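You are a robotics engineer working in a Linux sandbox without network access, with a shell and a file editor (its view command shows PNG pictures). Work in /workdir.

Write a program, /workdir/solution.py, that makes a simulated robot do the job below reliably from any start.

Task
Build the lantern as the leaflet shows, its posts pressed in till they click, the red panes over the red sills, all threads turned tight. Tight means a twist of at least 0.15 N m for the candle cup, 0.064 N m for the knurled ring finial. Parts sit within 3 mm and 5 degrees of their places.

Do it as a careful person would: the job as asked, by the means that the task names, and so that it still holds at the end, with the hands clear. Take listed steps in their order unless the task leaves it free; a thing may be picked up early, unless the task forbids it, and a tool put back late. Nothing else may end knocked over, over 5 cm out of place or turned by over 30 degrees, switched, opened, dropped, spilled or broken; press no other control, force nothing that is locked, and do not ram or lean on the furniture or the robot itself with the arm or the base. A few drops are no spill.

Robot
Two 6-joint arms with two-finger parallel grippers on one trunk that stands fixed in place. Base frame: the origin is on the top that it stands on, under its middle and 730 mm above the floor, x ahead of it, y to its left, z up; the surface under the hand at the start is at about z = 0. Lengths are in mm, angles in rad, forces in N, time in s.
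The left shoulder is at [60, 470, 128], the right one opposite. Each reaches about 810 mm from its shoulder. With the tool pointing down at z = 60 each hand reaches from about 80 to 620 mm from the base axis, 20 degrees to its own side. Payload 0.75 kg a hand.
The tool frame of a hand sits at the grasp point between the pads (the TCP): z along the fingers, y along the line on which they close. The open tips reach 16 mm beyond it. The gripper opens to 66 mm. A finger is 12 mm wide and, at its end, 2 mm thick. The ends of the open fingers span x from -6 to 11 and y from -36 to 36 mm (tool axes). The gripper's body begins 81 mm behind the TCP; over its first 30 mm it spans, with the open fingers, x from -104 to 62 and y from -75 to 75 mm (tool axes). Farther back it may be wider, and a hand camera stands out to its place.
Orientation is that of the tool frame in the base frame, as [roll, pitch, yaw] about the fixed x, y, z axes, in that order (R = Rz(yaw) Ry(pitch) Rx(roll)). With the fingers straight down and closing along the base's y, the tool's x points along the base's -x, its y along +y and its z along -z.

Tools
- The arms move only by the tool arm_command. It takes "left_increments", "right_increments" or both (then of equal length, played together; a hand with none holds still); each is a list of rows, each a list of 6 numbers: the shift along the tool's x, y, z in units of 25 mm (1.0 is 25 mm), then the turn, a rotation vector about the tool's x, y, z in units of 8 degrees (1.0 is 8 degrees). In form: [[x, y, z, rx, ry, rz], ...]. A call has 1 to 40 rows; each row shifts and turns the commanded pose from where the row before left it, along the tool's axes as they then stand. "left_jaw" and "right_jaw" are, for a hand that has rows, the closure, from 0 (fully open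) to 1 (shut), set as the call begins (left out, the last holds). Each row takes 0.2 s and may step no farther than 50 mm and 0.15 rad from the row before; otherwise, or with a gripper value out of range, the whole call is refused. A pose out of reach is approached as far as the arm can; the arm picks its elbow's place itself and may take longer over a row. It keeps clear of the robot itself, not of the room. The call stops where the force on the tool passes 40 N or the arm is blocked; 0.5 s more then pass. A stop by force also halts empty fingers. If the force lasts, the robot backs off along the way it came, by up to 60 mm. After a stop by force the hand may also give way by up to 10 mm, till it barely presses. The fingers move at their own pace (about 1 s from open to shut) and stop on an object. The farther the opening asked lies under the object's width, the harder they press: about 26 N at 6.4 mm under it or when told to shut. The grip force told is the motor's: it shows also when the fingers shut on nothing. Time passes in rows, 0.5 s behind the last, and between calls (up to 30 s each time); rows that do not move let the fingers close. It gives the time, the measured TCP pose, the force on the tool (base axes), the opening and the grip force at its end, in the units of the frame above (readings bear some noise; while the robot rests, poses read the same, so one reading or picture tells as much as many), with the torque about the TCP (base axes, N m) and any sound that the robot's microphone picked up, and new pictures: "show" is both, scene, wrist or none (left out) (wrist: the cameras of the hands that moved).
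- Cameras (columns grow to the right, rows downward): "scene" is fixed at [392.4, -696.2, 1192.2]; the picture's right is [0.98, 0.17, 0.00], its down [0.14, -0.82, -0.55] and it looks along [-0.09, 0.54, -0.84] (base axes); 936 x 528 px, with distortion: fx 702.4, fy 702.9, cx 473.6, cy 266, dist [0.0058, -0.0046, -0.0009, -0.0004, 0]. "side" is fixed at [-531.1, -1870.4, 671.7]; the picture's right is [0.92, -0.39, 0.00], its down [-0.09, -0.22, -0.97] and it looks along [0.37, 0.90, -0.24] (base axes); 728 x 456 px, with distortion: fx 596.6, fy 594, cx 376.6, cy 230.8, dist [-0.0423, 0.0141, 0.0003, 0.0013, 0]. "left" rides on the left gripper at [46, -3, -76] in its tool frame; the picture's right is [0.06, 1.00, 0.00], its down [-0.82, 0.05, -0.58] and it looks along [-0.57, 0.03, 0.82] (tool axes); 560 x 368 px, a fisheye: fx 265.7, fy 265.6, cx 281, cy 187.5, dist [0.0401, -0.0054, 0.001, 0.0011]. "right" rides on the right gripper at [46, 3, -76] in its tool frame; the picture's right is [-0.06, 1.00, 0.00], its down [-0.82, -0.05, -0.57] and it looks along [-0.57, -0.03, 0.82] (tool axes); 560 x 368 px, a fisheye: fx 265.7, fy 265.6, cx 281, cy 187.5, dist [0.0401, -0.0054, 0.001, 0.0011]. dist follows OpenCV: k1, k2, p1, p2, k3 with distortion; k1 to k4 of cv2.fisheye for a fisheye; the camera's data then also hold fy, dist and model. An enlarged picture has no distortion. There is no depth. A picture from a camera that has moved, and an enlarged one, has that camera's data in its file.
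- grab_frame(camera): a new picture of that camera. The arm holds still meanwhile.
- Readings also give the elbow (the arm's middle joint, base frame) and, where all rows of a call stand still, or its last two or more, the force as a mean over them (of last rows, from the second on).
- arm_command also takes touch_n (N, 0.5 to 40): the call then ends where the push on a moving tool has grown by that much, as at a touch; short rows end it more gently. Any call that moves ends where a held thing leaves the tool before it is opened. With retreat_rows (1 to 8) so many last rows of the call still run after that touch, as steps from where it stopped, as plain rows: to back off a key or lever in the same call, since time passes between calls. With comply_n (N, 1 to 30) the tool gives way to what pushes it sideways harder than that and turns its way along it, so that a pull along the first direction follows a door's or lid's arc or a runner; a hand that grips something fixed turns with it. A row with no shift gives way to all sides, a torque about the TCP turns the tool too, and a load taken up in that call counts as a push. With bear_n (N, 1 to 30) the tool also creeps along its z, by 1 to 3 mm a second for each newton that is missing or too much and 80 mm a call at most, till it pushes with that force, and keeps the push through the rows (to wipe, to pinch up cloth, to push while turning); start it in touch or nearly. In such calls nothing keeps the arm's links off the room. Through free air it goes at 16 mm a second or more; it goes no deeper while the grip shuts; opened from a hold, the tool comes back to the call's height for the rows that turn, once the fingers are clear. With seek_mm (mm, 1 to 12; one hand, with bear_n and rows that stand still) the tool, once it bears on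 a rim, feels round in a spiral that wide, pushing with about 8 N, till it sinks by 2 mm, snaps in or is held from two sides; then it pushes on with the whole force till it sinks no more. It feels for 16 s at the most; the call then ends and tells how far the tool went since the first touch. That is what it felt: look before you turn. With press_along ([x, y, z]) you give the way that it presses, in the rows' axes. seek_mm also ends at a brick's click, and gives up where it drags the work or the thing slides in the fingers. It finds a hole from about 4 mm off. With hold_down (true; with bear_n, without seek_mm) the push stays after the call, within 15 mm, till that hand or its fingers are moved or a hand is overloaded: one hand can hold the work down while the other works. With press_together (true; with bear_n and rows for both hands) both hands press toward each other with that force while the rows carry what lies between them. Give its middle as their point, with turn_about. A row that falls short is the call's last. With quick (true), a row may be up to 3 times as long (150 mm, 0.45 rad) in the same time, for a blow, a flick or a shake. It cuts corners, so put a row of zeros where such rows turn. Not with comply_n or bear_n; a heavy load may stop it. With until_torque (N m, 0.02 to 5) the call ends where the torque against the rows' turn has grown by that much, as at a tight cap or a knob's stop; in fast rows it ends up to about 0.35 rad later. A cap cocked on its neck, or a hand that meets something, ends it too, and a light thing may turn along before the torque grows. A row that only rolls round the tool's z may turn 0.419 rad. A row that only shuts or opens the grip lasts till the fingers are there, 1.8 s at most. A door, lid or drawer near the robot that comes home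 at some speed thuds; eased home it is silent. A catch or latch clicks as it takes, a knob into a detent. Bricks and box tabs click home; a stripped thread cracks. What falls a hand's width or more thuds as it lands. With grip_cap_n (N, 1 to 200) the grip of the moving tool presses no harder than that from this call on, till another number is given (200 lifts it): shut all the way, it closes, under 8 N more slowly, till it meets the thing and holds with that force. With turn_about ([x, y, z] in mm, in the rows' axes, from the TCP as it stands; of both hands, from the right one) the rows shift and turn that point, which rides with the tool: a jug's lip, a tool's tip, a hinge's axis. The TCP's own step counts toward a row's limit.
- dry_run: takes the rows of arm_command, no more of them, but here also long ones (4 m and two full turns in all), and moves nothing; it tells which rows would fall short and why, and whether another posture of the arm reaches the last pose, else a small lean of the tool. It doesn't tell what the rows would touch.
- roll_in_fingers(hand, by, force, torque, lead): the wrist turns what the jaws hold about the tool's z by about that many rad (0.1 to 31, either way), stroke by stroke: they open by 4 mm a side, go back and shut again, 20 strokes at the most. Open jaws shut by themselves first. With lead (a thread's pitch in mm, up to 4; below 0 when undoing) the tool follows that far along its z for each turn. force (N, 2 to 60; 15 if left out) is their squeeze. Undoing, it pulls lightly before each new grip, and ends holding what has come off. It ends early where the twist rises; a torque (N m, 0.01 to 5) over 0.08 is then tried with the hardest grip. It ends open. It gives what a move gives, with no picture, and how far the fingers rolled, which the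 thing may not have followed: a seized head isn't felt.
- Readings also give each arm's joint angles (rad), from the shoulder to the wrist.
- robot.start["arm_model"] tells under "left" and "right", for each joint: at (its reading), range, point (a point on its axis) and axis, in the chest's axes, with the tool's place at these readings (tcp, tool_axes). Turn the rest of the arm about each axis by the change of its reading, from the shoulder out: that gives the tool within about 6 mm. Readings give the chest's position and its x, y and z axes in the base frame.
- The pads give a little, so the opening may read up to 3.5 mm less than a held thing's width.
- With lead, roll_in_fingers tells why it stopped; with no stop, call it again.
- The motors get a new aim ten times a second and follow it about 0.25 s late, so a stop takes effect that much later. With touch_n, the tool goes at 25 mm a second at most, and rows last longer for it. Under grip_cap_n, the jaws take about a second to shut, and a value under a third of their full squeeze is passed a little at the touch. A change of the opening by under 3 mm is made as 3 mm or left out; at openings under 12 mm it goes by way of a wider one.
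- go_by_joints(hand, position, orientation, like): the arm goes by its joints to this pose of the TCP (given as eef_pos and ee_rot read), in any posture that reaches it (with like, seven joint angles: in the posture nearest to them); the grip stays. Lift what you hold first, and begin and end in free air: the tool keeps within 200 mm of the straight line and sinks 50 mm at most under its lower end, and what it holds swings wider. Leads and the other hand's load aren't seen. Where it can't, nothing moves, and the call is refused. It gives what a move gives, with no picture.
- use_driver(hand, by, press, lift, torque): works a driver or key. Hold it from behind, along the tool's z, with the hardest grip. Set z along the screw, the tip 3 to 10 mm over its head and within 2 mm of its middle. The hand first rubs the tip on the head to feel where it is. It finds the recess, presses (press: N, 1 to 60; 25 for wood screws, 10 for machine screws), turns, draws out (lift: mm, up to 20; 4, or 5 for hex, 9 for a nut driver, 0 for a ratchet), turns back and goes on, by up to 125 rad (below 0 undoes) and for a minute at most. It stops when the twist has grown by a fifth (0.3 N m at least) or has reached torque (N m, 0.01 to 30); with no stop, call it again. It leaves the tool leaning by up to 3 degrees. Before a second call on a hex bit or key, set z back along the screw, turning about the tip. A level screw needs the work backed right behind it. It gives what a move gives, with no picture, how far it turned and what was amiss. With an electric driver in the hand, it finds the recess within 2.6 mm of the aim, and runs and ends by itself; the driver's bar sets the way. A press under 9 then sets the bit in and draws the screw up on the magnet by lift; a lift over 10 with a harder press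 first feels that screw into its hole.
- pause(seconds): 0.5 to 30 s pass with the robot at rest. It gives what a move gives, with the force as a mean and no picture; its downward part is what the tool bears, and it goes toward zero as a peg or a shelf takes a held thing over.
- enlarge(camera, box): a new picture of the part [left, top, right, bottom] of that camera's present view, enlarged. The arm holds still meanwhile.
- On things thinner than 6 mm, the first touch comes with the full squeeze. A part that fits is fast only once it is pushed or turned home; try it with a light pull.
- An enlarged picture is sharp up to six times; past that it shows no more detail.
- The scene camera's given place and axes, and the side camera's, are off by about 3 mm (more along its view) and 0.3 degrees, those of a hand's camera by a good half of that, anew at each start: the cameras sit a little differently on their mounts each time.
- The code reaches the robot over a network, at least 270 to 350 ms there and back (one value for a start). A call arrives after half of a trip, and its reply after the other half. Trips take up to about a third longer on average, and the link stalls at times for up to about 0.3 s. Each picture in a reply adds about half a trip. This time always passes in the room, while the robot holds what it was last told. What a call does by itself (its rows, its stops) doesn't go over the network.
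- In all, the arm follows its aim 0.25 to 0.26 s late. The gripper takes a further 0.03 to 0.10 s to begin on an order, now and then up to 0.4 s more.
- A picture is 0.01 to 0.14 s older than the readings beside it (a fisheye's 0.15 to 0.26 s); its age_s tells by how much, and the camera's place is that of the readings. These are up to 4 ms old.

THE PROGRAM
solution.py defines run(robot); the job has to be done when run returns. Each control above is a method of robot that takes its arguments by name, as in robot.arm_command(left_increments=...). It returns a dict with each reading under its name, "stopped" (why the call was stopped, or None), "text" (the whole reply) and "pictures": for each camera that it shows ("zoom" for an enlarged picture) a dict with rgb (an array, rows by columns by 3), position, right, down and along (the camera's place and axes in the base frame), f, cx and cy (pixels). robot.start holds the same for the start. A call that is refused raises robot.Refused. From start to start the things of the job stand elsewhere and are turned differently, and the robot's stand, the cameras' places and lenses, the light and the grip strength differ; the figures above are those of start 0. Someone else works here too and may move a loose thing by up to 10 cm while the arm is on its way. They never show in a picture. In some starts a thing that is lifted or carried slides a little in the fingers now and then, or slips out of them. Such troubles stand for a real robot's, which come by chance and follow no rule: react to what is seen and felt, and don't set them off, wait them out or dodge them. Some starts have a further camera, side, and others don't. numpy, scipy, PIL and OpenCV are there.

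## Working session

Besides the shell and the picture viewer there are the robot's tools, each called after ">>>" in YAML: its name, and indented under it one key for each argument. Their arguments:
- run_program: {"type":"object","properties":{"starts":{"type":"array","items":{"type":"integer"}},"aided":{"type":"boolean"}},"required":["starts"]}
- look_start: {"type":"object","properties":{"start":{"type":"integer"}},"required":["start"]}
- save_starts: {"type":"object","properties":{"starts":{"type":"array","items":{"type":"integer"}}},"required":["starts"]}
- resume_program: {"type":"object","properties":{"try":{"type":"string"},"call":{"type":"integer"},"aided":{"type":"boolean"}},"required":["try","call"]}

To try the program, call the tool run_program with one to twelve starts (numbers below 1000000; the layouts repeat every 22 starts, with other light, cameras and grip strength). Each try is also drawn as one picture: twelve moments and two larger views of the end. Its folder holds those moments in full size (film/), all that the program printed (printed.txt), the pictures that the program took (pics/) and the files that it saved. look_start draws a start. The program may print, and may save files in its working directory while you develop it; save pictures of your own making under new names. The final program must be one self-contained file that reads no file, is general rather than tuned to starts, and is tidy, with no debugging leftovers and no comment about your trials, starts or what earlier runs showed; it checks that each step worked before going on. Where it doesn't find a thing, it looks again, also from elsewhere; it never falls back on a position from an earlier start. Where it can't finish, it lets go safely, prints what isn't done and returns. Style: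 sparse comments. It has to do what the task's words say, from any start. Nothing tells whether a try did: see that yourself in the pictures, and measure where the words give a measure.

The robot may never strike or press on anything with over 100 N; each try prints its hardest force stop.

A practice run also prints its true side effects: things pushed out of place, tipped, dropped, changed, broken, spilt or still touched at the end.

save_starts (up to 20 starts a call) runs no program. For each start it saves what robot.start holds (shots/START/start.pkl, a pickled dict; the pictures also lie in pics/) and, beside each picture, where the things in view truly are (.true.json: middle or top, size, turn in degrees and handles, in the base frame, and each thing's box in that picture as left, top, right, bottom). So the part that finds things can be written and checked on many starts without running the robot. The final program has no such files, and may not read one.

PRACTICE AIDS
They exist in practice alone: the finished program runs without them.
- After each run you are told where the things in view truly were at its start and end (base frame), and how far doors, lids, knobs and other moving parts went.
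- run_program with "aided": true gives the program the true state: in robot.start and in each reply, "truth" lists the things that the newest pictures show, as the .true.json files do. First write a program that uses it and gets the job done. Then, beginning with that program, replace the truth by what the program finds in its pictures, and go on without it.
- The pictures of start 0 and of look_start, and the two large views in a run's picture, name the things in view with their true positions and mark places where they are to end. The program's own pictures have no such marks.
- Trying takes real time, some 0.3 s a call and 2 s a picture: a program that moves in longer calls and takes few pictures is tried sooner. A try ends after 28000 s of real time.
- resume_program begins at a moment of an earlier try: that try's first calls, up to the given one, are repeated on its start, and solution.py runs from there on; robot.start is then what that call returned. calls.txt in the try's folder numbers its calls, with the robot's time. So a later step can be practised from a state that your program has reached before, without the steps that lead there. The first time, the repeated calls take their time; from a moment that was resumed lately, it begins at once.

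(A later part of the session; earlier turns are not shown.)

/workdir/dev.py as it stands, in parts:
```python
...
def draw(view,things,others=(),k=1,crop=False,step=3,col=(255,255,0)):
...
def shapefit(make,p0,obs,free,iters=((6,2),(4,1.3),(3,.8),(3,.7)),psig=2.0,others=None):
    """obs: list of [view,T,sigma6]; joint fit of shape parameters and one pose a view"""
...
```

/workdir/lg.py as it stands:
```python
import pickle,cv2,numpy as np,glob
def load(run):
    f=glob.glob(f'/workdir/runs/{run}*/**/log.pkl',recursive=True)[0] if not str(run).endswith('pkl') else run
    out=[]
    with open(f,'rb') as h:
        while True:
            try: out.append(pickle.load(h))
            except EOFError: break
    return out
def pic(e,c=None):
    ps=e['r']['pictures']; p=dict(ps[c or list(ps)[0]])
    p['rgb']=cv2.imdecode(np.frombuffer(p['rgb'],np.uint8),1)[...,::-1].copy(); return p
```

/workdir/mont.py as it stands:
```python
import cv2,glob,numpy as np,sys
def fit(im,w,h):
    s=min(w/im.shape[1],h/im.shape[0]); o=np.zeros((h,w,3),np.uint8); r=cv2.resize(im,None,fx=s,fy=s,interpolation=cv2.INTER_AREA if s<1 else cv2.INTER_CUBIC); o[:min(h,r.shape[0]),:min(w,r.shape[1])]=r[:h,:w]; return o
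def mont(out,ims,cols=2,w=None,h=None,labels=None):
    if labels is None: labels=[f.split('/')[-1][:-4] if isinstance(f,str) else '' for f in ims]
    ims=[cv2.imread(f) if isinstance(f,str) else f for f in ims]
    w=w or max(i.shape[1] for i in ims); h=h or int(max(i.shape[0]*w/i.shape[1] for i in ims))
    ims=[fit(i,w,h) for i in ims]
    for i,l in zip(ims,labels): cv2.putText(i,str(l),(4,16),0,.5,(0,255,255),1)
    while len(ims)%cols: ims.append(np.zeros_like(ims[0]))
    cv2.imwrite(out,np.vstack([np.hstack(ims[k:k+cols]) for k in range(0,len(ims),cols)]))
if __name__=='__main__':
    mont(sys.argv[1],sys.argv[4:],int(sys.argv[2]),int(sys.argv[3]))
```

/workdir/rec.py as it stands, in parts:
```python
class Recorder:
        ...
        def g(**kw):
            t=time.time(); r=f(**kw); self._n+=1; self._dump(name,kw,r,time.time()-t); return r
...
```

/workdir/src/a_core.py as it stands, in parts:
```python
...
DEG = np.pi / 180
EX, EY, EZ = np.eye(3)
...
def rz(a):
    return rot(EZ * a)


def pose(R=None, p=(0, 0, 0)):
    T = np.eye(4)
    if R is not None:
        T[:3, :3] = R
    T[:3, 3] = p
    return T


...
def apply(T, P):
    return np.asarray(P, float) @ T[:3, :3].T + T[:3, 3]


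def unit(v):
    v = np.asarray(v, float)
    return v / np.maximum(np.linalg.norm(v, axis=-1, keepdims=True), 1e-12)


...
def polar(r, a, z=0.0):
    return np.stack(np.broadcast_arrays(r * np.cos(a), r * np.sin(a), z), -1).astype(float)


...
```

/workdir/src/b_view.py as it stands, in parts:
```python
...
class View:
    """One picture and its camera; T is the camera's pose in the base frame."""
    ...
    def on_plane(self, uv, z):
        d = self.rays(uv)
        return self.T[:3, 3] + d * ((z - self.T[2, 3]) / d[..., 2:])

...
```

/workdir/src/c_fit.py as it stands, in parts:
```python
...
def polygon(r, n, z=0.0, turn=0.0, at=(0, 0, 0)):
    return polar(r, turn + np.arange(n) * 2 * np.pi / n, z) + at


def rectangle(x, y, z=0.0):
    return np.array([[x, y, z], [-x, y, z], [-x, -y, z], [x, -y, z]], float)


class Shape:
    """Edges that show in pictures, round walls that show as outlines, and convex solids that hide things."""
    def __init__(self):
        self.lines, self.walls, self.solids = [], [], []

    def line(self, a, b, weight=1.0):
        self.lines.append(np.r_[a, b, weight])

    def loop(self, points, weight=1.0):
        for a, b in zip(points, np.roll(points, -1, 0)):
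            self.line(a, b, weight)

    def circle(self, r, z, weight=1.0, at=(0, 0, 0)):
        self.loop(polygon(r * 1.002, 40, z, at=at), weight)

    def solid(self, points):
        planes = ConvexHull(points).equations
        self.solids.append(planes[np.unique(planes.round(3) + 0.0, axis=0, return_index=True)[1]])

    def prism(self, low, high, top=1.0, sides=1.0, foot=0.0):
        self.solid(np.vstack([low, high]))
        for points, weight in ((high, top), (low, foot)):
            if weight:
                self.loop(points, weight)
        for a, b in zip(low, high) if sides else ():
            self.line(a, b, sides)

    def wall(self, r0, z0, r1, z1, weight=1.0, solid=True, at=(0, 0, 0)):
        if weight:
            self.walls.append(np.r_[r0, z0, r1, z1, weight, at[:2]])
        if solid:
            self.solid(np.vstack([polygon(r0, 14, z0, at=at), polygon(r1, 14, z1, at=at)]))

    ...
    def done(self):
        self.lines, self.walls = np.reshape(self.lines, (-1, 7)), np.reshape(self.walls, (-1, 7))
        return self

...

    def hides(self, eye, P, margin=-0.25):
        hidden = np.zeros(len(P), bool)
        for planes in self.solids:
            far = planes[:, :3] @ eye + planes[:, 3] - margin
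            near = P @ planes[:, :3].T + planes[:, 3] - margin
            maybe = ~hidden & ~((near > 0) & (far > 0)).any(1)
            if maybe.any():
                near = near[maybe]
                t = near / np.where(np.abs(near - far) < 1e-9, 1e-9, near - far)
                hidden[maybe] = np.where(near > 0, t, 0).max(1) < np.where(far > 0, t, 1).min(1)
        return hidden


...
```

View /workdir/v/a.png

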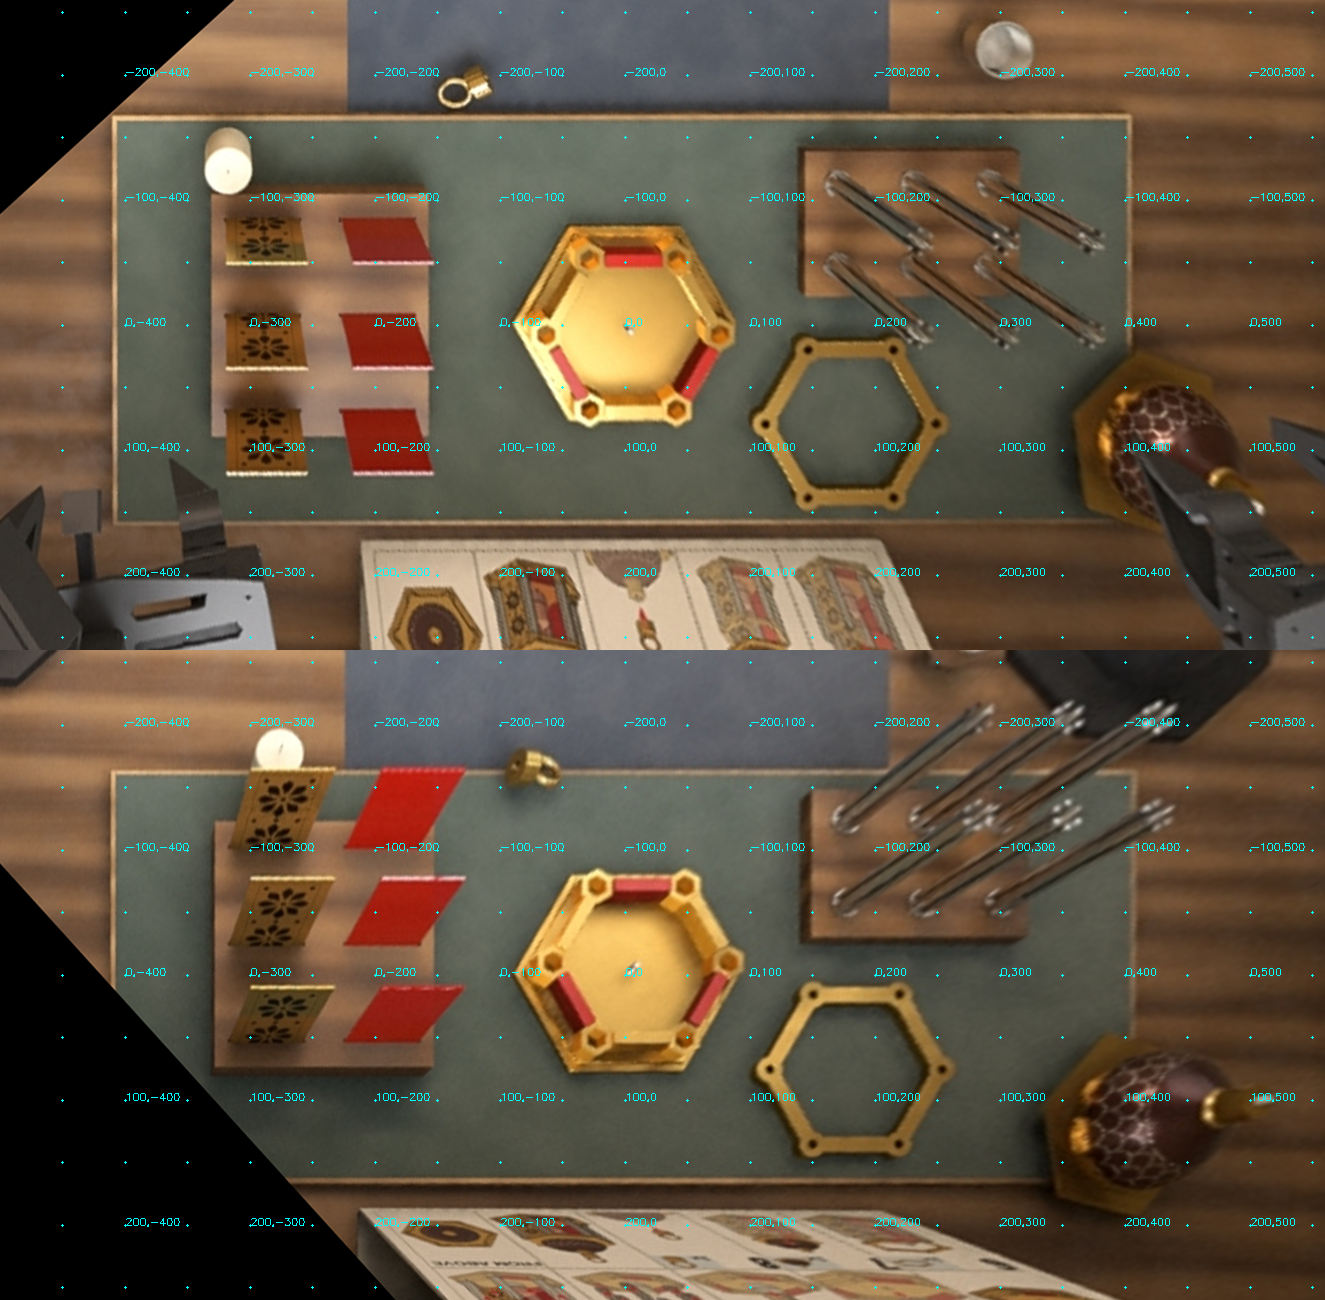

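```bash
cd /workdir; cat > m_parts.py <<'E'
from dev import *
import inspect
def post(ra=10,rc=9.3,gw=1.6,rb=4.6,zt=116,zf=108,gf=3.3,rt=8.7,zc=15,ct=2,cr=10.5,pr=3,zp=121,tr=1.2,fr=7.9):
    s=Shape()
    s.prism(polygon(fr,6,0,30*DEG),polygon(fr,6,zc-ct,30*DEG),0,1,1)
    s.wall(cr,zc-ct,cr,zc,0); s.circle(cr,zc); s.circle(cr,zc-ct,.5)
    s.wall(rb,zc,rb,zf,0); s.wall(pr,zt,pr,zp); s.wall(pr,zp,tr,125); s.circle(tr,125)
    for k in range(6):
        T=pose(rz((k*60+30)*DEG)); 
        def c(x,y,z,sg): return apply(T@pose(rz(-sg*30*DEG)),[x,sg*y,z])
        ap=lambda z: apply(T,[ra,0,z])
        s.solid([ap(zc),ap(zf)]+[c(x,gw,z,sg) for x in(rc,rb) for z in(zc,zf) for sg in(-1,1)])
        tip=apply(T,[2*gf,0,zt])
        s.solid([ap(zf),ap(zt),tip]+[c(x,gw,zf,sg) for x in(rc,rb) for sg in(-1,1)]+[c(rt,gf,zt,sg) for sg in(-1,1)])
        s.line(ap(zc),ap(zt),.5)
        for sg in(-1,1):
            s.line(c(rc,gw,zc,sg),c(rc,gw,zf,sg)); s.line(c(rc,gw,zf,sg),c(rt,gf,zt,sg))
        s.loop([ap(zt),c(rt,gf,zt,1),tip,c(rt,gf,zt,-1)])
    return s.done()
def ring(R=68,br=10,hr=3.7,ro=64,ri=54,h=9):
    s=Shape()
    for k in range(6):
        at=polar(R,k*60*DEG); s.wall(br,0,br,h,.5,at=at); s.circle(hr,h,1.5,at=at)
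        a=k*60*DEG+np.linspace(-88,88,16)*DEG
        for z,w in((h,1),(0,.5)):
            P=polar(br,a,z)+at
            for p,q in zip(P[:-1],P[1:]): s.line(p,q,w)
        T=pose(rz((k*60+30)*DEG))
        s.solid(apply(T,[[x,y*x*.577,z] for x in(ri,ro) for y in(-1,1) for z in(0,h)]))
        for x,l in((ri,24),(ro,25)):
            for z,w in((h,1),(0,.5)): s.line(apply(T,[x,-l,z]),apply(T,[x,l,z]),w)
    return s.done()
def cup(ro=22,ri=19.3,h=30,zb=10,fr=10,zi=14):
    s=Shape(); s.circle(ro,h); s.circle(ri,h); s.circle(ro,zb); s.circle(fr,0,.5); s.circle(ri,zi,.3)
    s.wall(ro,zb,ro,h,solid=False); s.wall(fr,0,fr,zb); s.wall(ro,zb,ro,zi,0)
    o0,o1,i0,i1=(polygon(r,14,z) for r in(ro,ri+.6) for z in(zb,h))
    for j in range(14): s.solid(np.vstack([v[[j-1,j]] for v in(o0,o1,i0,i1)]))
    return s.done()
def dome(R=74,z0=7,z1=10,nr=11,nz=85,n0=68,sz=93,r1=46,za=12,r2=50,zb=28,r3=47,zc=40,r4=38,zd=52,r5=13,ze=66):
    s=Shape(); s.prism(polygon(R,6,z0),polygon(R,6,z1),1,.5,1)
    s.wall(nr,n0,nr,nz); s.circle(nr,nz); s.wall(3,nz,3,sz-1); s.circle(2,sz)
    pr=[(r1,z1),(r2,zb),(r3,zc),(r4,zd),(r5,ze)]
    for a,b in zip(pr[:-1],pr[1:]): s.wall(*a,*b,.6)
    s.circle(r1,z1,.5); s.circle(r5,ze,.6); s.circle(nr,n0,.6)
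    return s.done()
def defaults(f): return {k:float(v.default) for k,v in inspect.signature(f).parameters.items()}
Ls={i:load(f'006_start{i}') for i in (11,19,9,21,15,7)}
def tr(i,n): return list({tuple(t['centre']):t for t in Ls[i][0]['r']['truth']+Ls[i][2]['r']['truth'] if t['name']==n}.values())
w=sys.argv[1]; obs=[]
if w=='ring':
    for i,L in Ls.items():
        t=tr(i,'crown ring')[0]; v=View(pic(L[4])); T=pose(rz(t['yaw']*DEG),t['centre'][:2]+[10])
        f=Fit([v],[(ring(),T)],pose(None,T[:3,3]),[5,5,1,0,0,.02]); print(f.score,f.x); obs.append([v,f.T,[2,2,.5,.005,.005,.1]])
    p=shapefit(ring,defaults(ring),obs,['br','hr','ro','ri','h'],iters=((10,3),(6,2),(4,1.3),(3,.8),(3,.7))); mk=ring
if w=='cup':
    for i in(9,21,15,19):
        t=tr(i,'candle cup')[0]; v=View(pic(Ls[i][6])); T=pose(None,np.array(t['centre'])-[0,0,15])
        f=Fit([v],[(cup(),T)],pose(None,T[:3,3]),[5,5,1,0,0,0]); print(f.score,f.x); obs.append([v,f.T,[2,2,.5,.005,.005,0]])
    p=shapefit(cup,defaults(cup),obs,['ro','ri','zb','fr','zi'],iters=((16,6),(10,3),(6,2),(4,1.3),(3,.8),(3,.7))); mk=cup
if w=='dome':
    for i in(15,19,7,11,9,21):
        t=tr(i,'lantern dome')[0]; v=View(pic(Ls[i][5])); T=pose(rz(t['yaw']*DEG),np.array(t['centre'])-[0,0,46.5]); a=.1*(t['tilt']>0)+.003
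        f=Fit([v],[(dome(),T)],pose(None,t['centre']),[5,5,1,a,a,.02],reach=14); print(f.score,f.x); obs.append([v,f.T,[2,2,.5,a,a,0.05]])
    p=shapefit(dome,defaults(dome),obs[:5],['z0','z1','nr','nz','n0','r1','r2','r3','r4','r5','ze'],iters=((16,6),(10,3),(6,2),(4,1.3),(3,.8),(3,.7))); mk=dome
if w=='post':
    for i,L in Ls.items():
        ts=tr(i,'fluted post'); v=View(pic(L[8])); sh=post(); th=[(sh,pose(rz(t['yaw']*DEG),t['centre'][:2]+[10])) for t in ts]
        f=Fit([v],th,pose(None,th[0][1][:3,3]),[5,5,1,0,0,.01]); print(f.score,f.x)
        if i==7: continue
        th=[(s,f.M@T) for s,T in th]
        for vv,ks in ((v,range(6)),(View(pic(L[9])),[0])):
          for k in ks:
            o=[x for j,x in enumerate(th) if j!=k]; g=Fit([vv],[th[k]],th[k][1],[.7,.7,.5,.005,.005,.03],others=o)
            if g.score>.3: obs.append([vv,g.T,[.5,.5,.3,.003,.003,.02],o])
    print(len(obs)); p=shapefit(post,defaults(post),obs,['ra','rc','gw','zt','zf','gf','rt','zc','ct','cr','pr','zp','tr'],iters=((8,3),(6,2),(4,1.3),(3,.8),(3,.7)),psig=.7); mk=post
    obs=[o for o in obs if o[0].f[0]>3500]
mont('v/a.png',[draw(o[0],[(mk(**p),o[1])],crop=True,step=5) for o in obs[:4]],4,450) if w!='dome' else mont('v/a.png',[draw(o[0],[(mk(**p),o[1])],crop=True,step=5) for o in obs[:4]],2,700)
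import shutil; shutil.copy('v/a.png',f'v/{w}.png')
E
export OMP_NUM_THREADS=1 OPENBLAS_NUM_THREADS=1; for w in ring cup dome post; do python3 m_parts.py $w; done; python3 mont.py v/a.png 1 1600 v/cup.png v/post.png
```

```text
0.5238518738739244 [ 1.16  1.57  3.37  0.   -0.    0.01]
0.6042450570287259 [ 2.13 -1.08  0.72  0.   -0.    0.  ]
0.5382144012768812 [-3.18  1.94  0.44  0.    0.   -0.  ]
0.5408748264730185 [-2.26 -5.59 -2.02 -0.    0.    0.  ]
0.5765740299251813 [ 1.09  4.55  0.03  0.   -0.    0.01]
0.547329826018458 [-4.7  -6.83 -0.06  0.   -0.   -0.  ]
br=9.81(0.02) hr=3.75(0.01) ro=64.60(0.02) ri=53.25(0.02) h=8.96(0.02) inl 0.78
0.3646872345083784 [-3.25  1.5   0.37 -0.   -0.   -0.  ]
0.43601248530375314 [-2.2  -5.75 -0.43  0.    0.   -0.  ]
0.39354367800485596 [ 1.22  3.24 -0.04 -0.    0.    0.  ]
0.385399963940379 [ 2.23  1.23  0.39  0.    0.   -0.  ]
ro=22.43(0.02) ri=20.07(0.02) zb=12.96(0.04) fr=11.19(0.06) zi=13.83(0.10) inl 0.48
0.7704950242921277 [ 1.57  3.71  1.55  0.   -0.    0.01]
0.5765777266772651 [ 2.29 -1.78  0.75  0.   -0.   -0.  ]
0.6613143649160014 [-5.03 -5.98 -1.89 -0.   -0.   -0.  ]
0.565251222008741 [ 4.24  5.21  1.26 -0.11  0.09  0.  ]
0.7251545380215634 [-2.88  1.28  0.38 -0.13  0.1  -0.  ]
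0.6818322367668 [-2.57 -6.17 -1.59 -0.17  0.01 -0.02]
z0=10.17(0.13) z1=10.17(0.13) nr=11.83(0.03) nz=87.81(0.12) n0=70.87(0.13) r1=44.34(0.07) r2=51.18(0.11) r3=47.64(0.12) r4=39.99(0.17) r5=14.23(0.07) ze=68.46(0.13) inl 0.56
0.7330064865864563 [1.49 2.68 3.85 0.   0.   0.  ]
0.7495617199045032 [4.54 2.01 0.62 0.   0.   0.  ]
0.7269743474838082 [-4.08  3.58 -0.01 -0.    0.    0.01]
0.7433961853416675 [-1.02 -4.52 -0.85  0.   -0.    0.  ]
0.8010966208133443 [ 1.65  3.53  1.53  0.   -0.    0.01]
0.764837682198436 [-1.32  0.29 -4.43 -0.   -0.   -0.  ]
35
ra=9.67(0.01) rc=9.18(0.00) gw=1.56(0.00) zt=115.86(0.07) zf=109.58(0.14) gf=2.95(0.01) rt=9.20(0.02) zc=13.43(0.08) ct=0.00(0.05) cr=10.53(0.02) pr=3.01(0.03) zp=120.89(0.12) tr=0.09(0.08) inl 0.74
```

View /workdir/v/post.png

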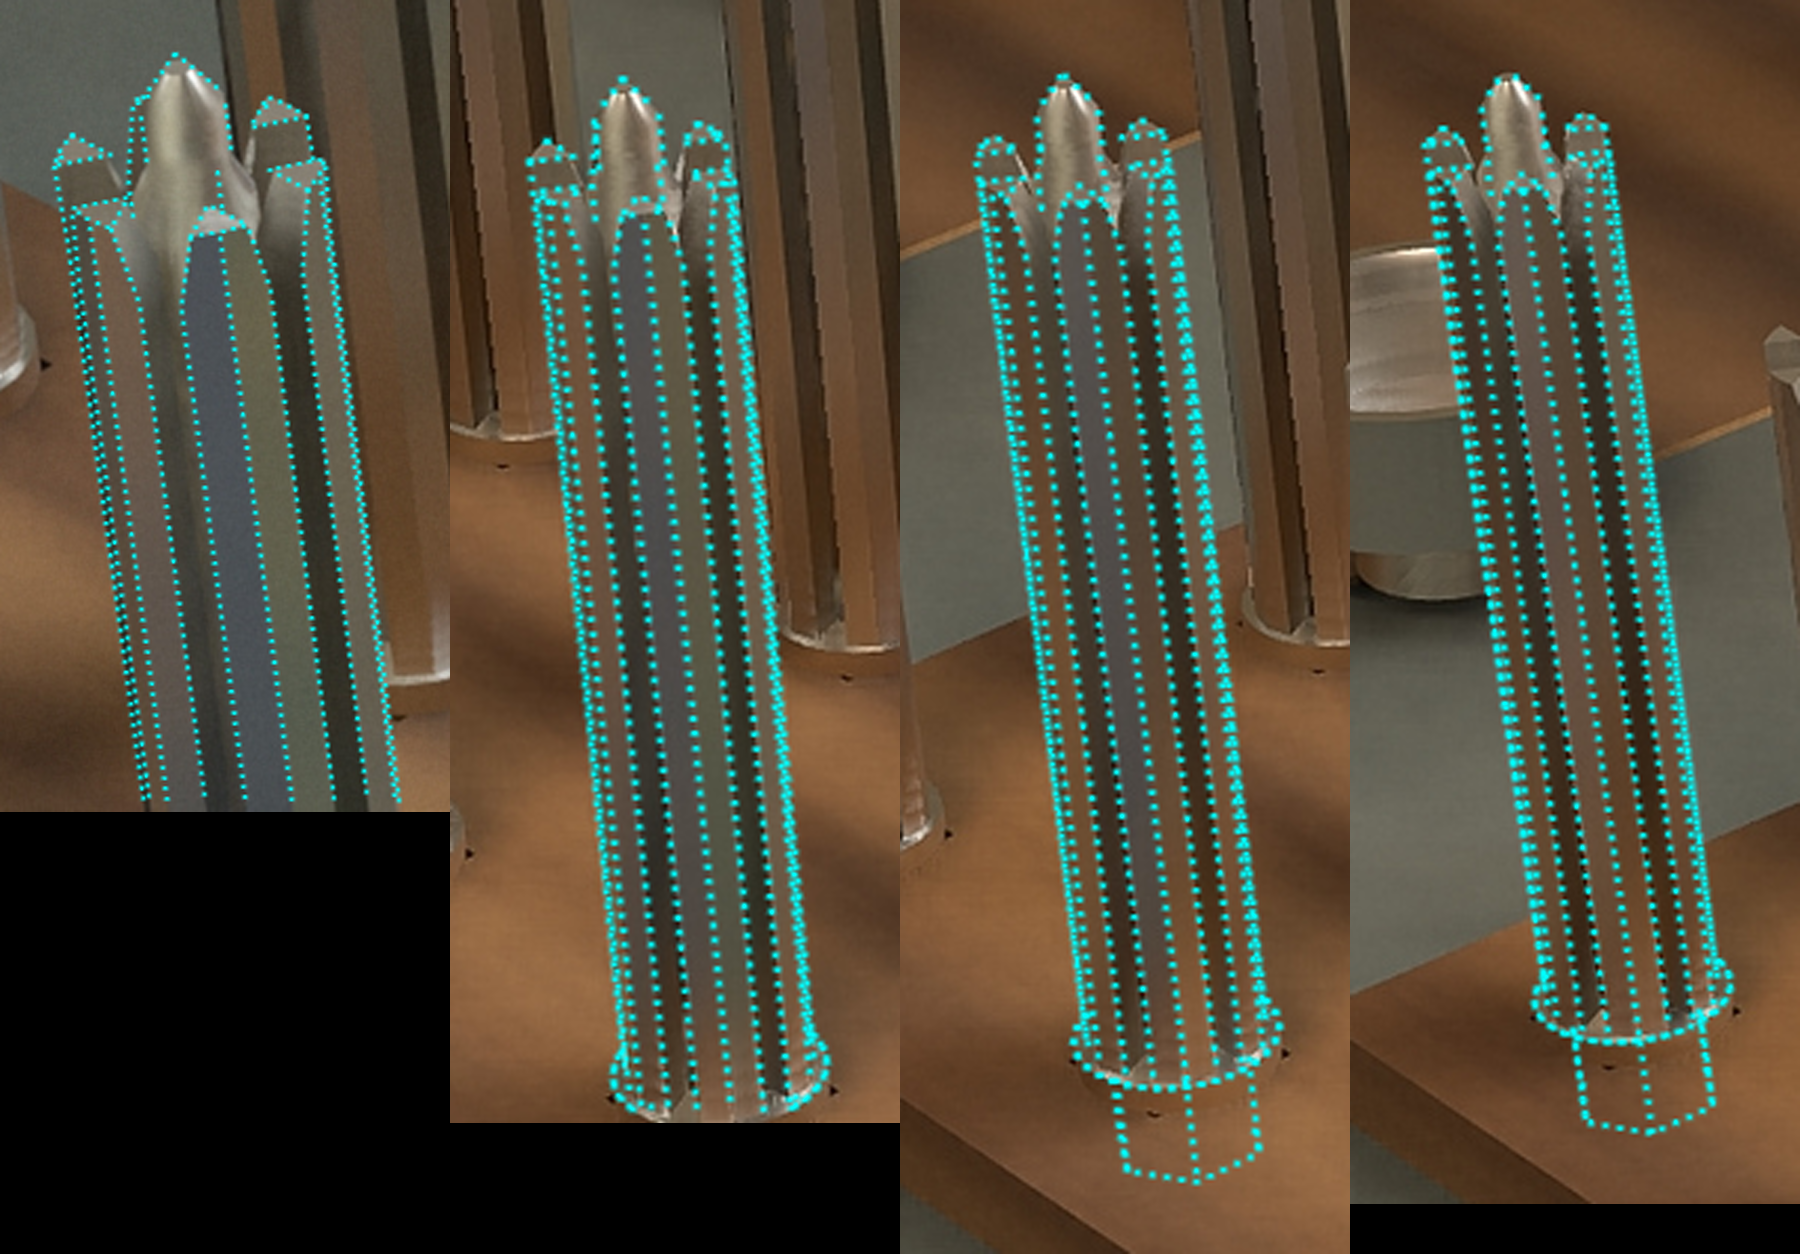

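View /workdir/v/dome.png

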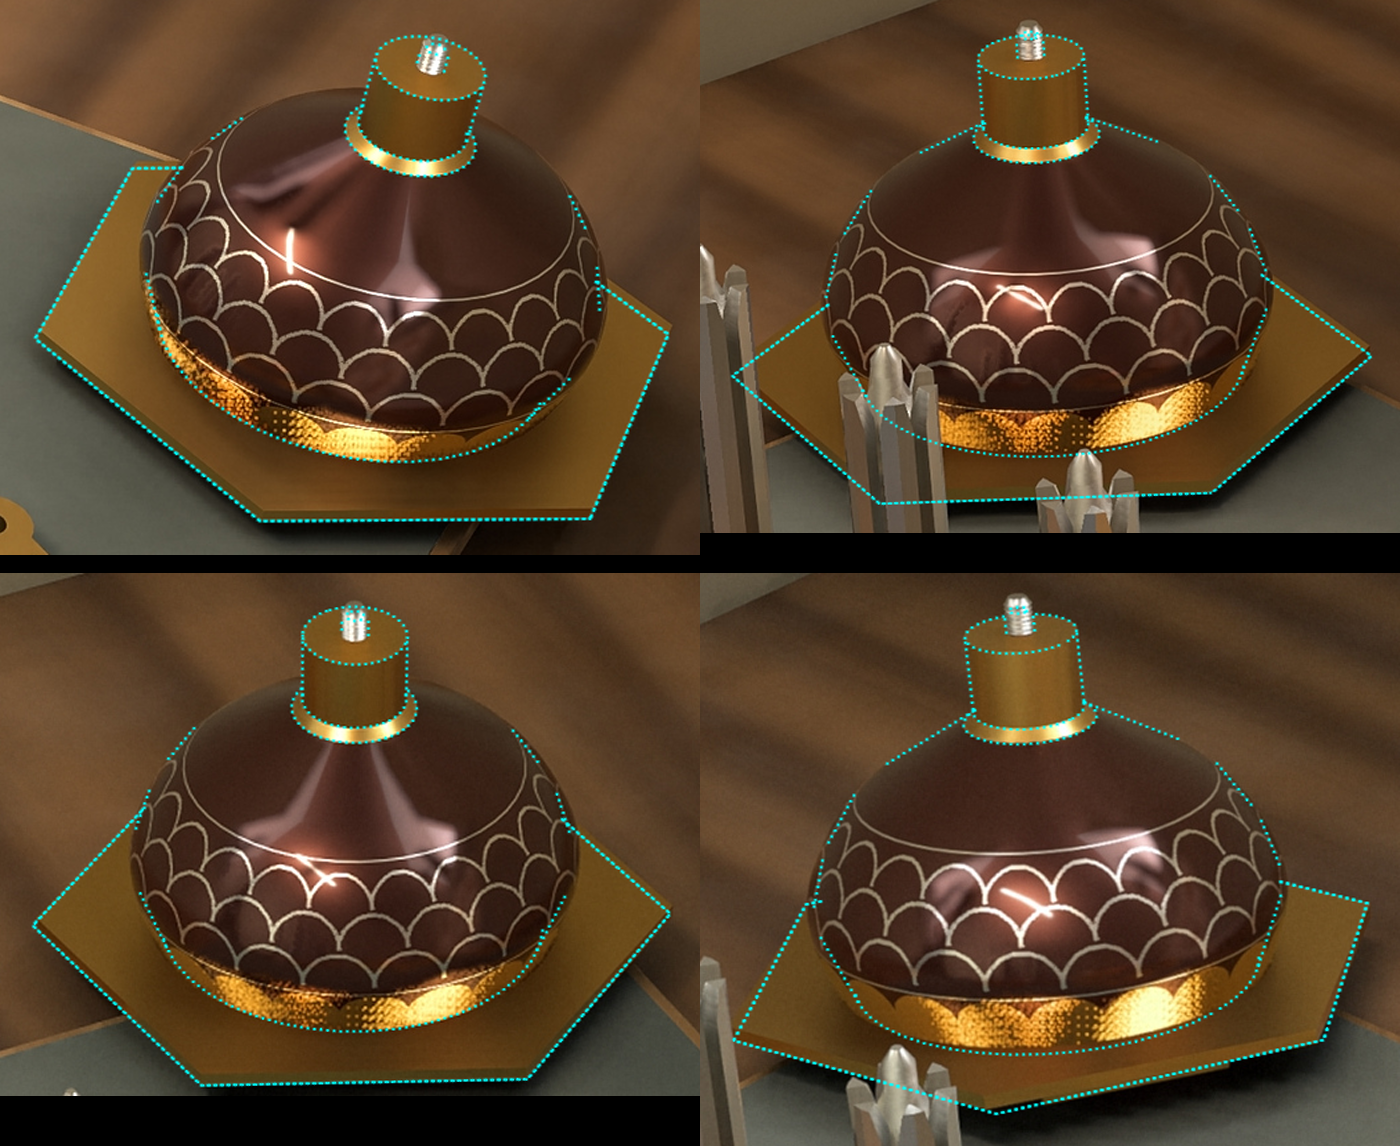

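```bash
cd /workdir; python3 - <<'E'
s=open('src/c_fit.py').read()
a=s.index("    def wall(self"); b=s.index("    def hides(")
s=s[:a]+'''    def wall(self, profile, weight=1.0, solid=True, at=(0, 0, 0)):
        """A smooth round wall through the points (r, z), about an axis along z."""
        r, z = np.array(profile, float).T
        slope = np.gradient(r, z)
        for i in range(len(r) - 1 if weight else 0):
            self.walls.append([r[i], z[i], slope[i], r[i + 1], z[i + 1], slope[i + 1], weight, at[0], at[1]])
        if solid:
            self.solid(np.vstack([polygon(a, 14, b, at=at) for a, b in profile]))

    def tube(self, points, r, weight=1.0):
        self.tubes += [np.r_[a, b, weight, r] for a, b in zip(points[:-1], points[1:])]

    def done(self):
        self.lines, self.walls = np.reshape(self.lines, (-1, 7)), np.reshape(self.walls, (-1, 9))
        self.tubes = np.reshape(self.tubes, (-1, 8))
        return self

    def segments(self, eye):
        r0, z0, s0, r1, z1, s1, weight, x, y = self.walls.T
        ex, ey, at = eye[0] - x, eye[1] - y, np.c_[x, y, 0 * x]
        c0, c1 = ((r + s * (eye[2] - z)) / np.maximum(np.hypot(ex, ey), 1e-6) for r, z, s in ((r0, z0, s0), (r1, z1, s1)))
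        weight = weight * (np.maximum(np.abs(c0), np.abs(c1)) < 0.98)
        A, B = self.tubes[:, :3], self.tubes[:, 3:6]
        aside = unit(np.cross(B - A, eye - (A + B) / 2)) * self.tubes[:, 7:]
        out = [self.lines]
        for side in (-1, 1):
            a0, a1 = (np.arctan2(ey, ex) + side * np.arccos(np.clip(c, -1, 1)) for c in (c0, c1))
            out.append(np.c_[polar(r0, a0, z0) + at, polar(r1, a1, z1) + at, weight])
            out.append(np.c_[A + side * aside, B + side * aside, self.tubes[:, 6]])
        return np.vstack(out)

'''+s[b:]
s=s.replace("self.lines, self.walls, self.solids = [], [], []","self.lines, self.walls, self.tubes, self.solids = [], [], [], []")
open('src/c_fit.py','w').write(s)
E
cat > t1.py <<'E'
from dev import *
Ls={i:load(f'006_start{i}') for i in (11,19,9,21,15,7)}
mont('v/a.png',[pic(Ls[i][n])['rgb'][...,::-1] for i in Ls for n in (11,12,13)],6,320,labels=[(i,n) for i in Ls for n in (11,12,13)])
E
python3 t1.py
```

```text
(no output)
```

View /workdir/v/a.png

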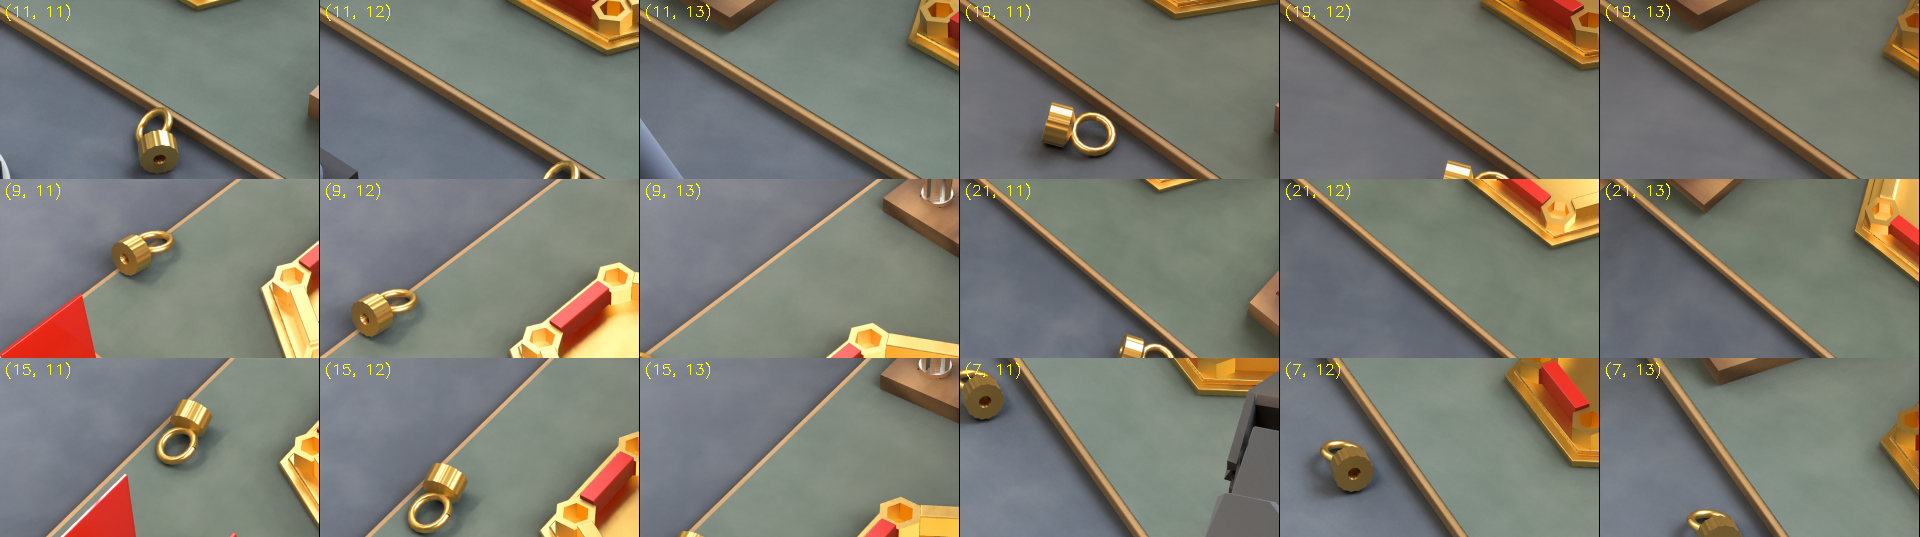

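```bash
cd /workdir; cat > m_parts2.py <<'E'
from dev import *
import inspect
def defaults(f): return {k:float(v.default) for k,v in inspect.signature(f).parameters.items()}
def finial(r=12.5,h=15,R=13,t=2.5,zc=31,hr=3):
    s=Shape(); s.wall([(r,0),(r,h)]); s.circle(r,0); s.circle(r,h); s.circle(hr,0); s.wall([(r,h),(4,h+4)],0)
    a=np.linspace(-65,245,25)*DEG; s.tube(np.c_[R*np.cos(a),0*a,zc+R*np.sin(a)],t)
    return s.done()
def dome(R=74,z0=7,z1=10,nr=11.8,nz=85,n0=68,sz=93,r1=47,r2=50.5,r3=51,r4=48,r5=40,r6=26,r7=14.2,ze=65.5,lr=41,lz=47,br=49.5,bz=19):
    s=Shape(); s.prism(polygon(R,6,z0),polygon(R,6,z1),1,.5,1)
    s.wall([(nr,n0),(nr,nz)]); s.circle(nr,nz); s.wall([(3,nz),(3,sz-1)]); s.circle(2,sz)
    s.wall([(r1,z1),(r2,20),(r3,29),(r4,38),(r5,48),(r6,58),(r7,ze)],.7)
    s.circle(r1+.3,z1,.5); s.circle(r7,ze,.6); s.circle(nr,n0,.6); s.circle(lr,lz,.6)
    return s.done()
def candle(r=18,h=46,rt=17,wz=52):
    s=Shape(); s.wall([(r,1),(r,h-1)]); s.circle(r-.2,h-.6); s.circle(r-.1,.8); s.tube([[0,0,h],[0,0,wz]],.7,.01)
    return s.done()
def cup(ro=22,ri=19.7,h=30,zb=12.8,fr=11,zi=14):
    s=Shape(); s.circle(ro,h); s.circle(ri,h); s.circle(ro,zb); s.circle(fr,0,.5); s.circle(ri,zi,.3)
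    s.wall([(ro,zb),(ro,h)],solid=False); s.wall([(fr,0),(fr,zb)]); s.wall([(ro,zb),(ro,zb+1)],0)
    o0,o1,i0,i1=(polygon(r,14,z) for r in(ro,ri+.6) for z in(zb,h))
    for j in range(14): s.solid(np.vstack([v[[j-1,j]] for v in(o0,o1,i0,i1)]))
    return s.done()
def kit(x0=-167,x1=158,y0=-410,y1=405,ax0=-142,ax1=-28,ay0=140,ay1=310,ah=11,bx0=-112,bx1=82,by0=-330,by1=-158,bh=18,px=-85,py=224,qx=-15,qy=-245,rx=76,ry=177,rim=4):
    s=Shape()
    def rect(x0,x1,y0,y1,z): return rectangle((x1-x0)/2,(y1-y0)/2,z)+[(x0+x1)/2,(y0+y1)/2,0]
    s.prism(rect(x0,x1,y0,y1,-10),rect(x0,x1,y0,y1,0),.5,0,.3); s.loop(rect(x0+rim,x1-rim,y0+rim,y1-rim,0))
    s.prism(rect(ax0,ax1,ay0,ay1,0),rect(ax0,ax1,ay0,ay1,ah),1,1,.5)
    s.prism(rect(bx0,bx1,by0,by1,0),rect(bx0,bx1,by0,by1,bh),1,1,.5)
    for dx in(-32.5,32.5):
        for dy in(-60,0,60): s.wall([(9.5,13),(9.5,115)],at=(px+dx,py+dy,0))
    for dx in(-75,0,75):
        for dy in(-45,45): s.prism(rectangle(1,29,0)+[qx+dx,qy+dy,0],rectangle(1,29,100)+[qx+dx,qy+dy,0],.2,.5,0)
    s.prism(polygon(89.5,6,0,30*DEG),polygon(89.5,6,4,30*DEG),1,0,.5)
    for k in range(6):
        at=polar(68,(k*60+30)*DEG); s.loop(polygon(8.24,6,21,0,at),2); s.prism(polygon(13.36,6,8,0,at),polygon(13.36,6,21,0,at),2,0,0)
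        s.circle(3.75,9,2,at+[rx,ry,0]); T=pose(rz(k*60*DEG),[rx,ry,0])
        for x in(53.2,64.6): s.line(apply(T,[x,-24,9]),apply(T,[x,24,9]))
    return s.done()
Ls={i:load(f'006_start{i}') for i in (11,19,9,21,15,7)}
def tr(i,n): return list({tuple(t['centre']):t for t in Ls[i][0]['r']['truth']+Ls[i][2]['r']['truth'] if t['name']==n}.values())
w=sys.argv[1]; obs=[]; IT=((16,6),(10,3),(6,2),(4,1.3),(3,.8),(3,.7))
if w=='finial':
    mk=finial
    for i,n,k,g,z in((11,11,(158,150),(153,122),12.5),(19,11,(98,125),(135,135),12.5),(9,11,(132,75),(157,62),22.5),(15,11,(191,58),(176,88),22.5),(7,12,(74,108),(59,92),12.5)):
        v=View(pic(Ls[i][n])); a,b=v.on_plane(np.array([k,g])*936/320,z); d=unit(b-a); T=pose(np.c_[np.cross(EZ,d),EZ,d],a-7*d)
        f=Fit([v],[(finial(),T)],pose(T[:3,:3],a),[3,.5,3,.05,.15,.4],reach=12); print(f.score,f.x); obs.append([v,f.T,[1,1,.2,.05,.05,.05]])
    p=shapefit(mk,defaults(mk),obs,list(defaults(mk)),iters=IT[1:])
if w=='dome':
    mk=dome
    for i in(15,19,7,11,9,21):
        t=tr(i,'lantern dome')[0]; v=View(pic(Ls[i][5])); T=pose(rz(t['yaw']*DEG),np.array(t['centre'])-[0,0,46.5]); a=.1*(t['tilt']>0)+.003
        f=Fit([v],[(dome(),T)],pose(None,t['centre']),[5,5,1,a,a,.02],reach=14); print(f.score,f.x); obs.append([v,f.T,[2,2,.5,a,a,0.05]])
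    p=shapefit(dome,defaults(dome),obs[:5],[k for k in defaults(mk) if k not in('R','z0','br','bz')],iters=IT)
if w=='candle':
    mk=candle
    for i in(19,21,7):
        t=tr(i,'pillar candle')[0]; v=View(pic(Ls[i][7])); T=pose(None,np.array(t['centre'])-[0,0,23])
        f=Fit([v],[(mk(),T)],pose(None,T[:3,3]),[5,5,1,0,0,0]); print(f.score,f.x); obs.append([v,f.T,[2,2,.5,.005,.005,0]])
    p=shapefit(mk,defaults(mk),obs,['r','h'],iters=IT)
if w=='kit':
    mk=kit
    for i,L in Ls.items():
        t=tr(i,'crown ring')[0]; R=rz((t['yaw']+90)*DEG); T=pose(R,np.array(t['centre'])+R@[-76,-177,-5]); v=View(pic(L[2]))
        f=Fit([v],[(kit(),T)],T,[4,4,2,.003,.003,.01]); print(f.score,f.x)
        for n in(2,3,4,8,10,11,13): obs.append([View(pic(L[n])),f.T,[.2,.2,.2,.0005,.0005,.0005]])
    p=defaults(mk)
    for it in IT[:4]*2:
        p=shapefit(mk,p,obs,list(p),iters=[it],psig=3)
        for j in range(0,len(obs),7):
            f=Fit([o[0] for o in obs[j:j+7]],[(mk(**p),obs[j][1])],obs[j][1],[1,1,1,.003,.003,.003],search=False)
            for o in obs[j:j+7]: o[1]=f.T
    obs=[obs[k] for k in(0,3,4,14)]
mont(f'v/{w}.png',[draw(o[0],[(mk(**p),o[1])],crop=True,step=5,k=2 if w=='finial' else 1) for o in obs[:4]],2 if w=='kit' else 4,800 if w=='kit' else 400)
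E
export OMP_NUM_THREADS=1 OPENBLAS_NUM_THREADS=1; (for w in finial dome candle; do python3 m_parts2.py $w; done) & python3 m_parts2.py kit | tail -2 > v/kit.txt; wait; cat v/kit.txt; python3 -c "
import cv2,numpy as np
cv2.imwrite('v/a.png',np.vstack([cv2.imread(f'v/{w}.png') for w in('finial','dome','kit')]))"
```

```text
0.44832682062571005 [-0.42 -0.1  -1.29  0.04 -0.05 -0.16]
0.4534770540271992 [-0.59  0.06 -2.26  0.03 -0.    0.22]
0.40534884009127403 [-1.49 -0.03 -1.86  0.04  0.1  -0.35]
0.5441411301864315 [ 0.84 -0.11  4.32  0.04 -0.04  0.35]
0.4776053514773727 [ 2.76 -0.02 -0.57  0.14 -0.26  0.15]
r=12.15(0.02) h=15.45(0.10) R=13.04(0.04) t=2.10(0.02) zc=31.05(0.11) hr=4.00(0.05) inl 0.32
0.8259099331717784 [ 1.65  3.32  1.89  0.   -0.    0.01]
0.6785697596449421 [ 0.48 -3.78  2.24  0.    0.   -0.  ]
0.7477094249543922 [-4.59 -5.2  -2.55 -0.   -0.   -0.  ]
0.6929536241124238 [-0.05  0.98  4.85 -0.1   0.09  0.  ]
0.7965112108337348 [-2.72  0.77  0.86 -0.13  0.09 -0.  ]
0.7134513473530185 [-2.15 -5.79 -2.19 -0.17  0.01 -0.02]
z1=7.01(0.03) nr=11.86(0.03) nz=84.85(0.06) n0=67.90(0.08) sz=92.88(0.10) r1=43.97(0.07) r2=49.79(0.11) r3=51.10(0.11) r4=47.16(0.11) r5=41.68(0.19) r6=26.64(0.28) r7=14.26(0.07) ze=65.48(0.08) lr=38.81(0.04) lz=50.25(0.05) inl 0.58
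0.6809045002015456 [ 0.2  -2.2   1.05  0.    0.   -0.  ]
0.8927098330691341 [-3.27 -3.49 -1.14 -0.   -0.   -0.  ]
0.8374394027512669 [-3.28 -5.17 -0.05  0.   -0.   -0.  ]
r=18.05(0.02) h=44.83(0.11) inl 0.82
x0=-164.80(0.05) x1=164.55(0.06) y0=-409.97(0.09) y1=408.55(0.12) ax0=-140.20(0.06) ax1=-25.11(0.06) ay0=139.57(0.06) ay1=309.59(0.15) ah=11.95(0.06) bx0=-110.12(0.10) bx1=80.17(0.13) by0=-330.28(0.09) by1=-160.19(0.10) bh=19.97(0.14) px=-82.69(0.05) py=224.68(0.08) qx=-17.28(0.07) qy=-245.24(0.07) rx=77.90(0.04) ry=177.45(0.05) rim=3.60(0.04) inl 0.88
x0=-164.73(0.04) x1=164.60(0.04) y0=-409.96(0.06) y1=408.75(0.10) ax0=-140.20(0.04) ax1=-25.09(0.04) ay0=139.60(0.04) ay1=309.64(0.11) ah=11.92(0.04) bx0=-110.06(0.07) bx1=80.17(0.09) by0=-330.28(0.06) by1=-160.21(0.07) bh=20.03(0.10) px=-82.67(0.04) py=224.68(0.06) qx=-17.36(0.05) qy=-245.25(0.05) rx=77.90(0.03) ry=177.50(0.04) rim=3.62(0.03) inl 0.79
```

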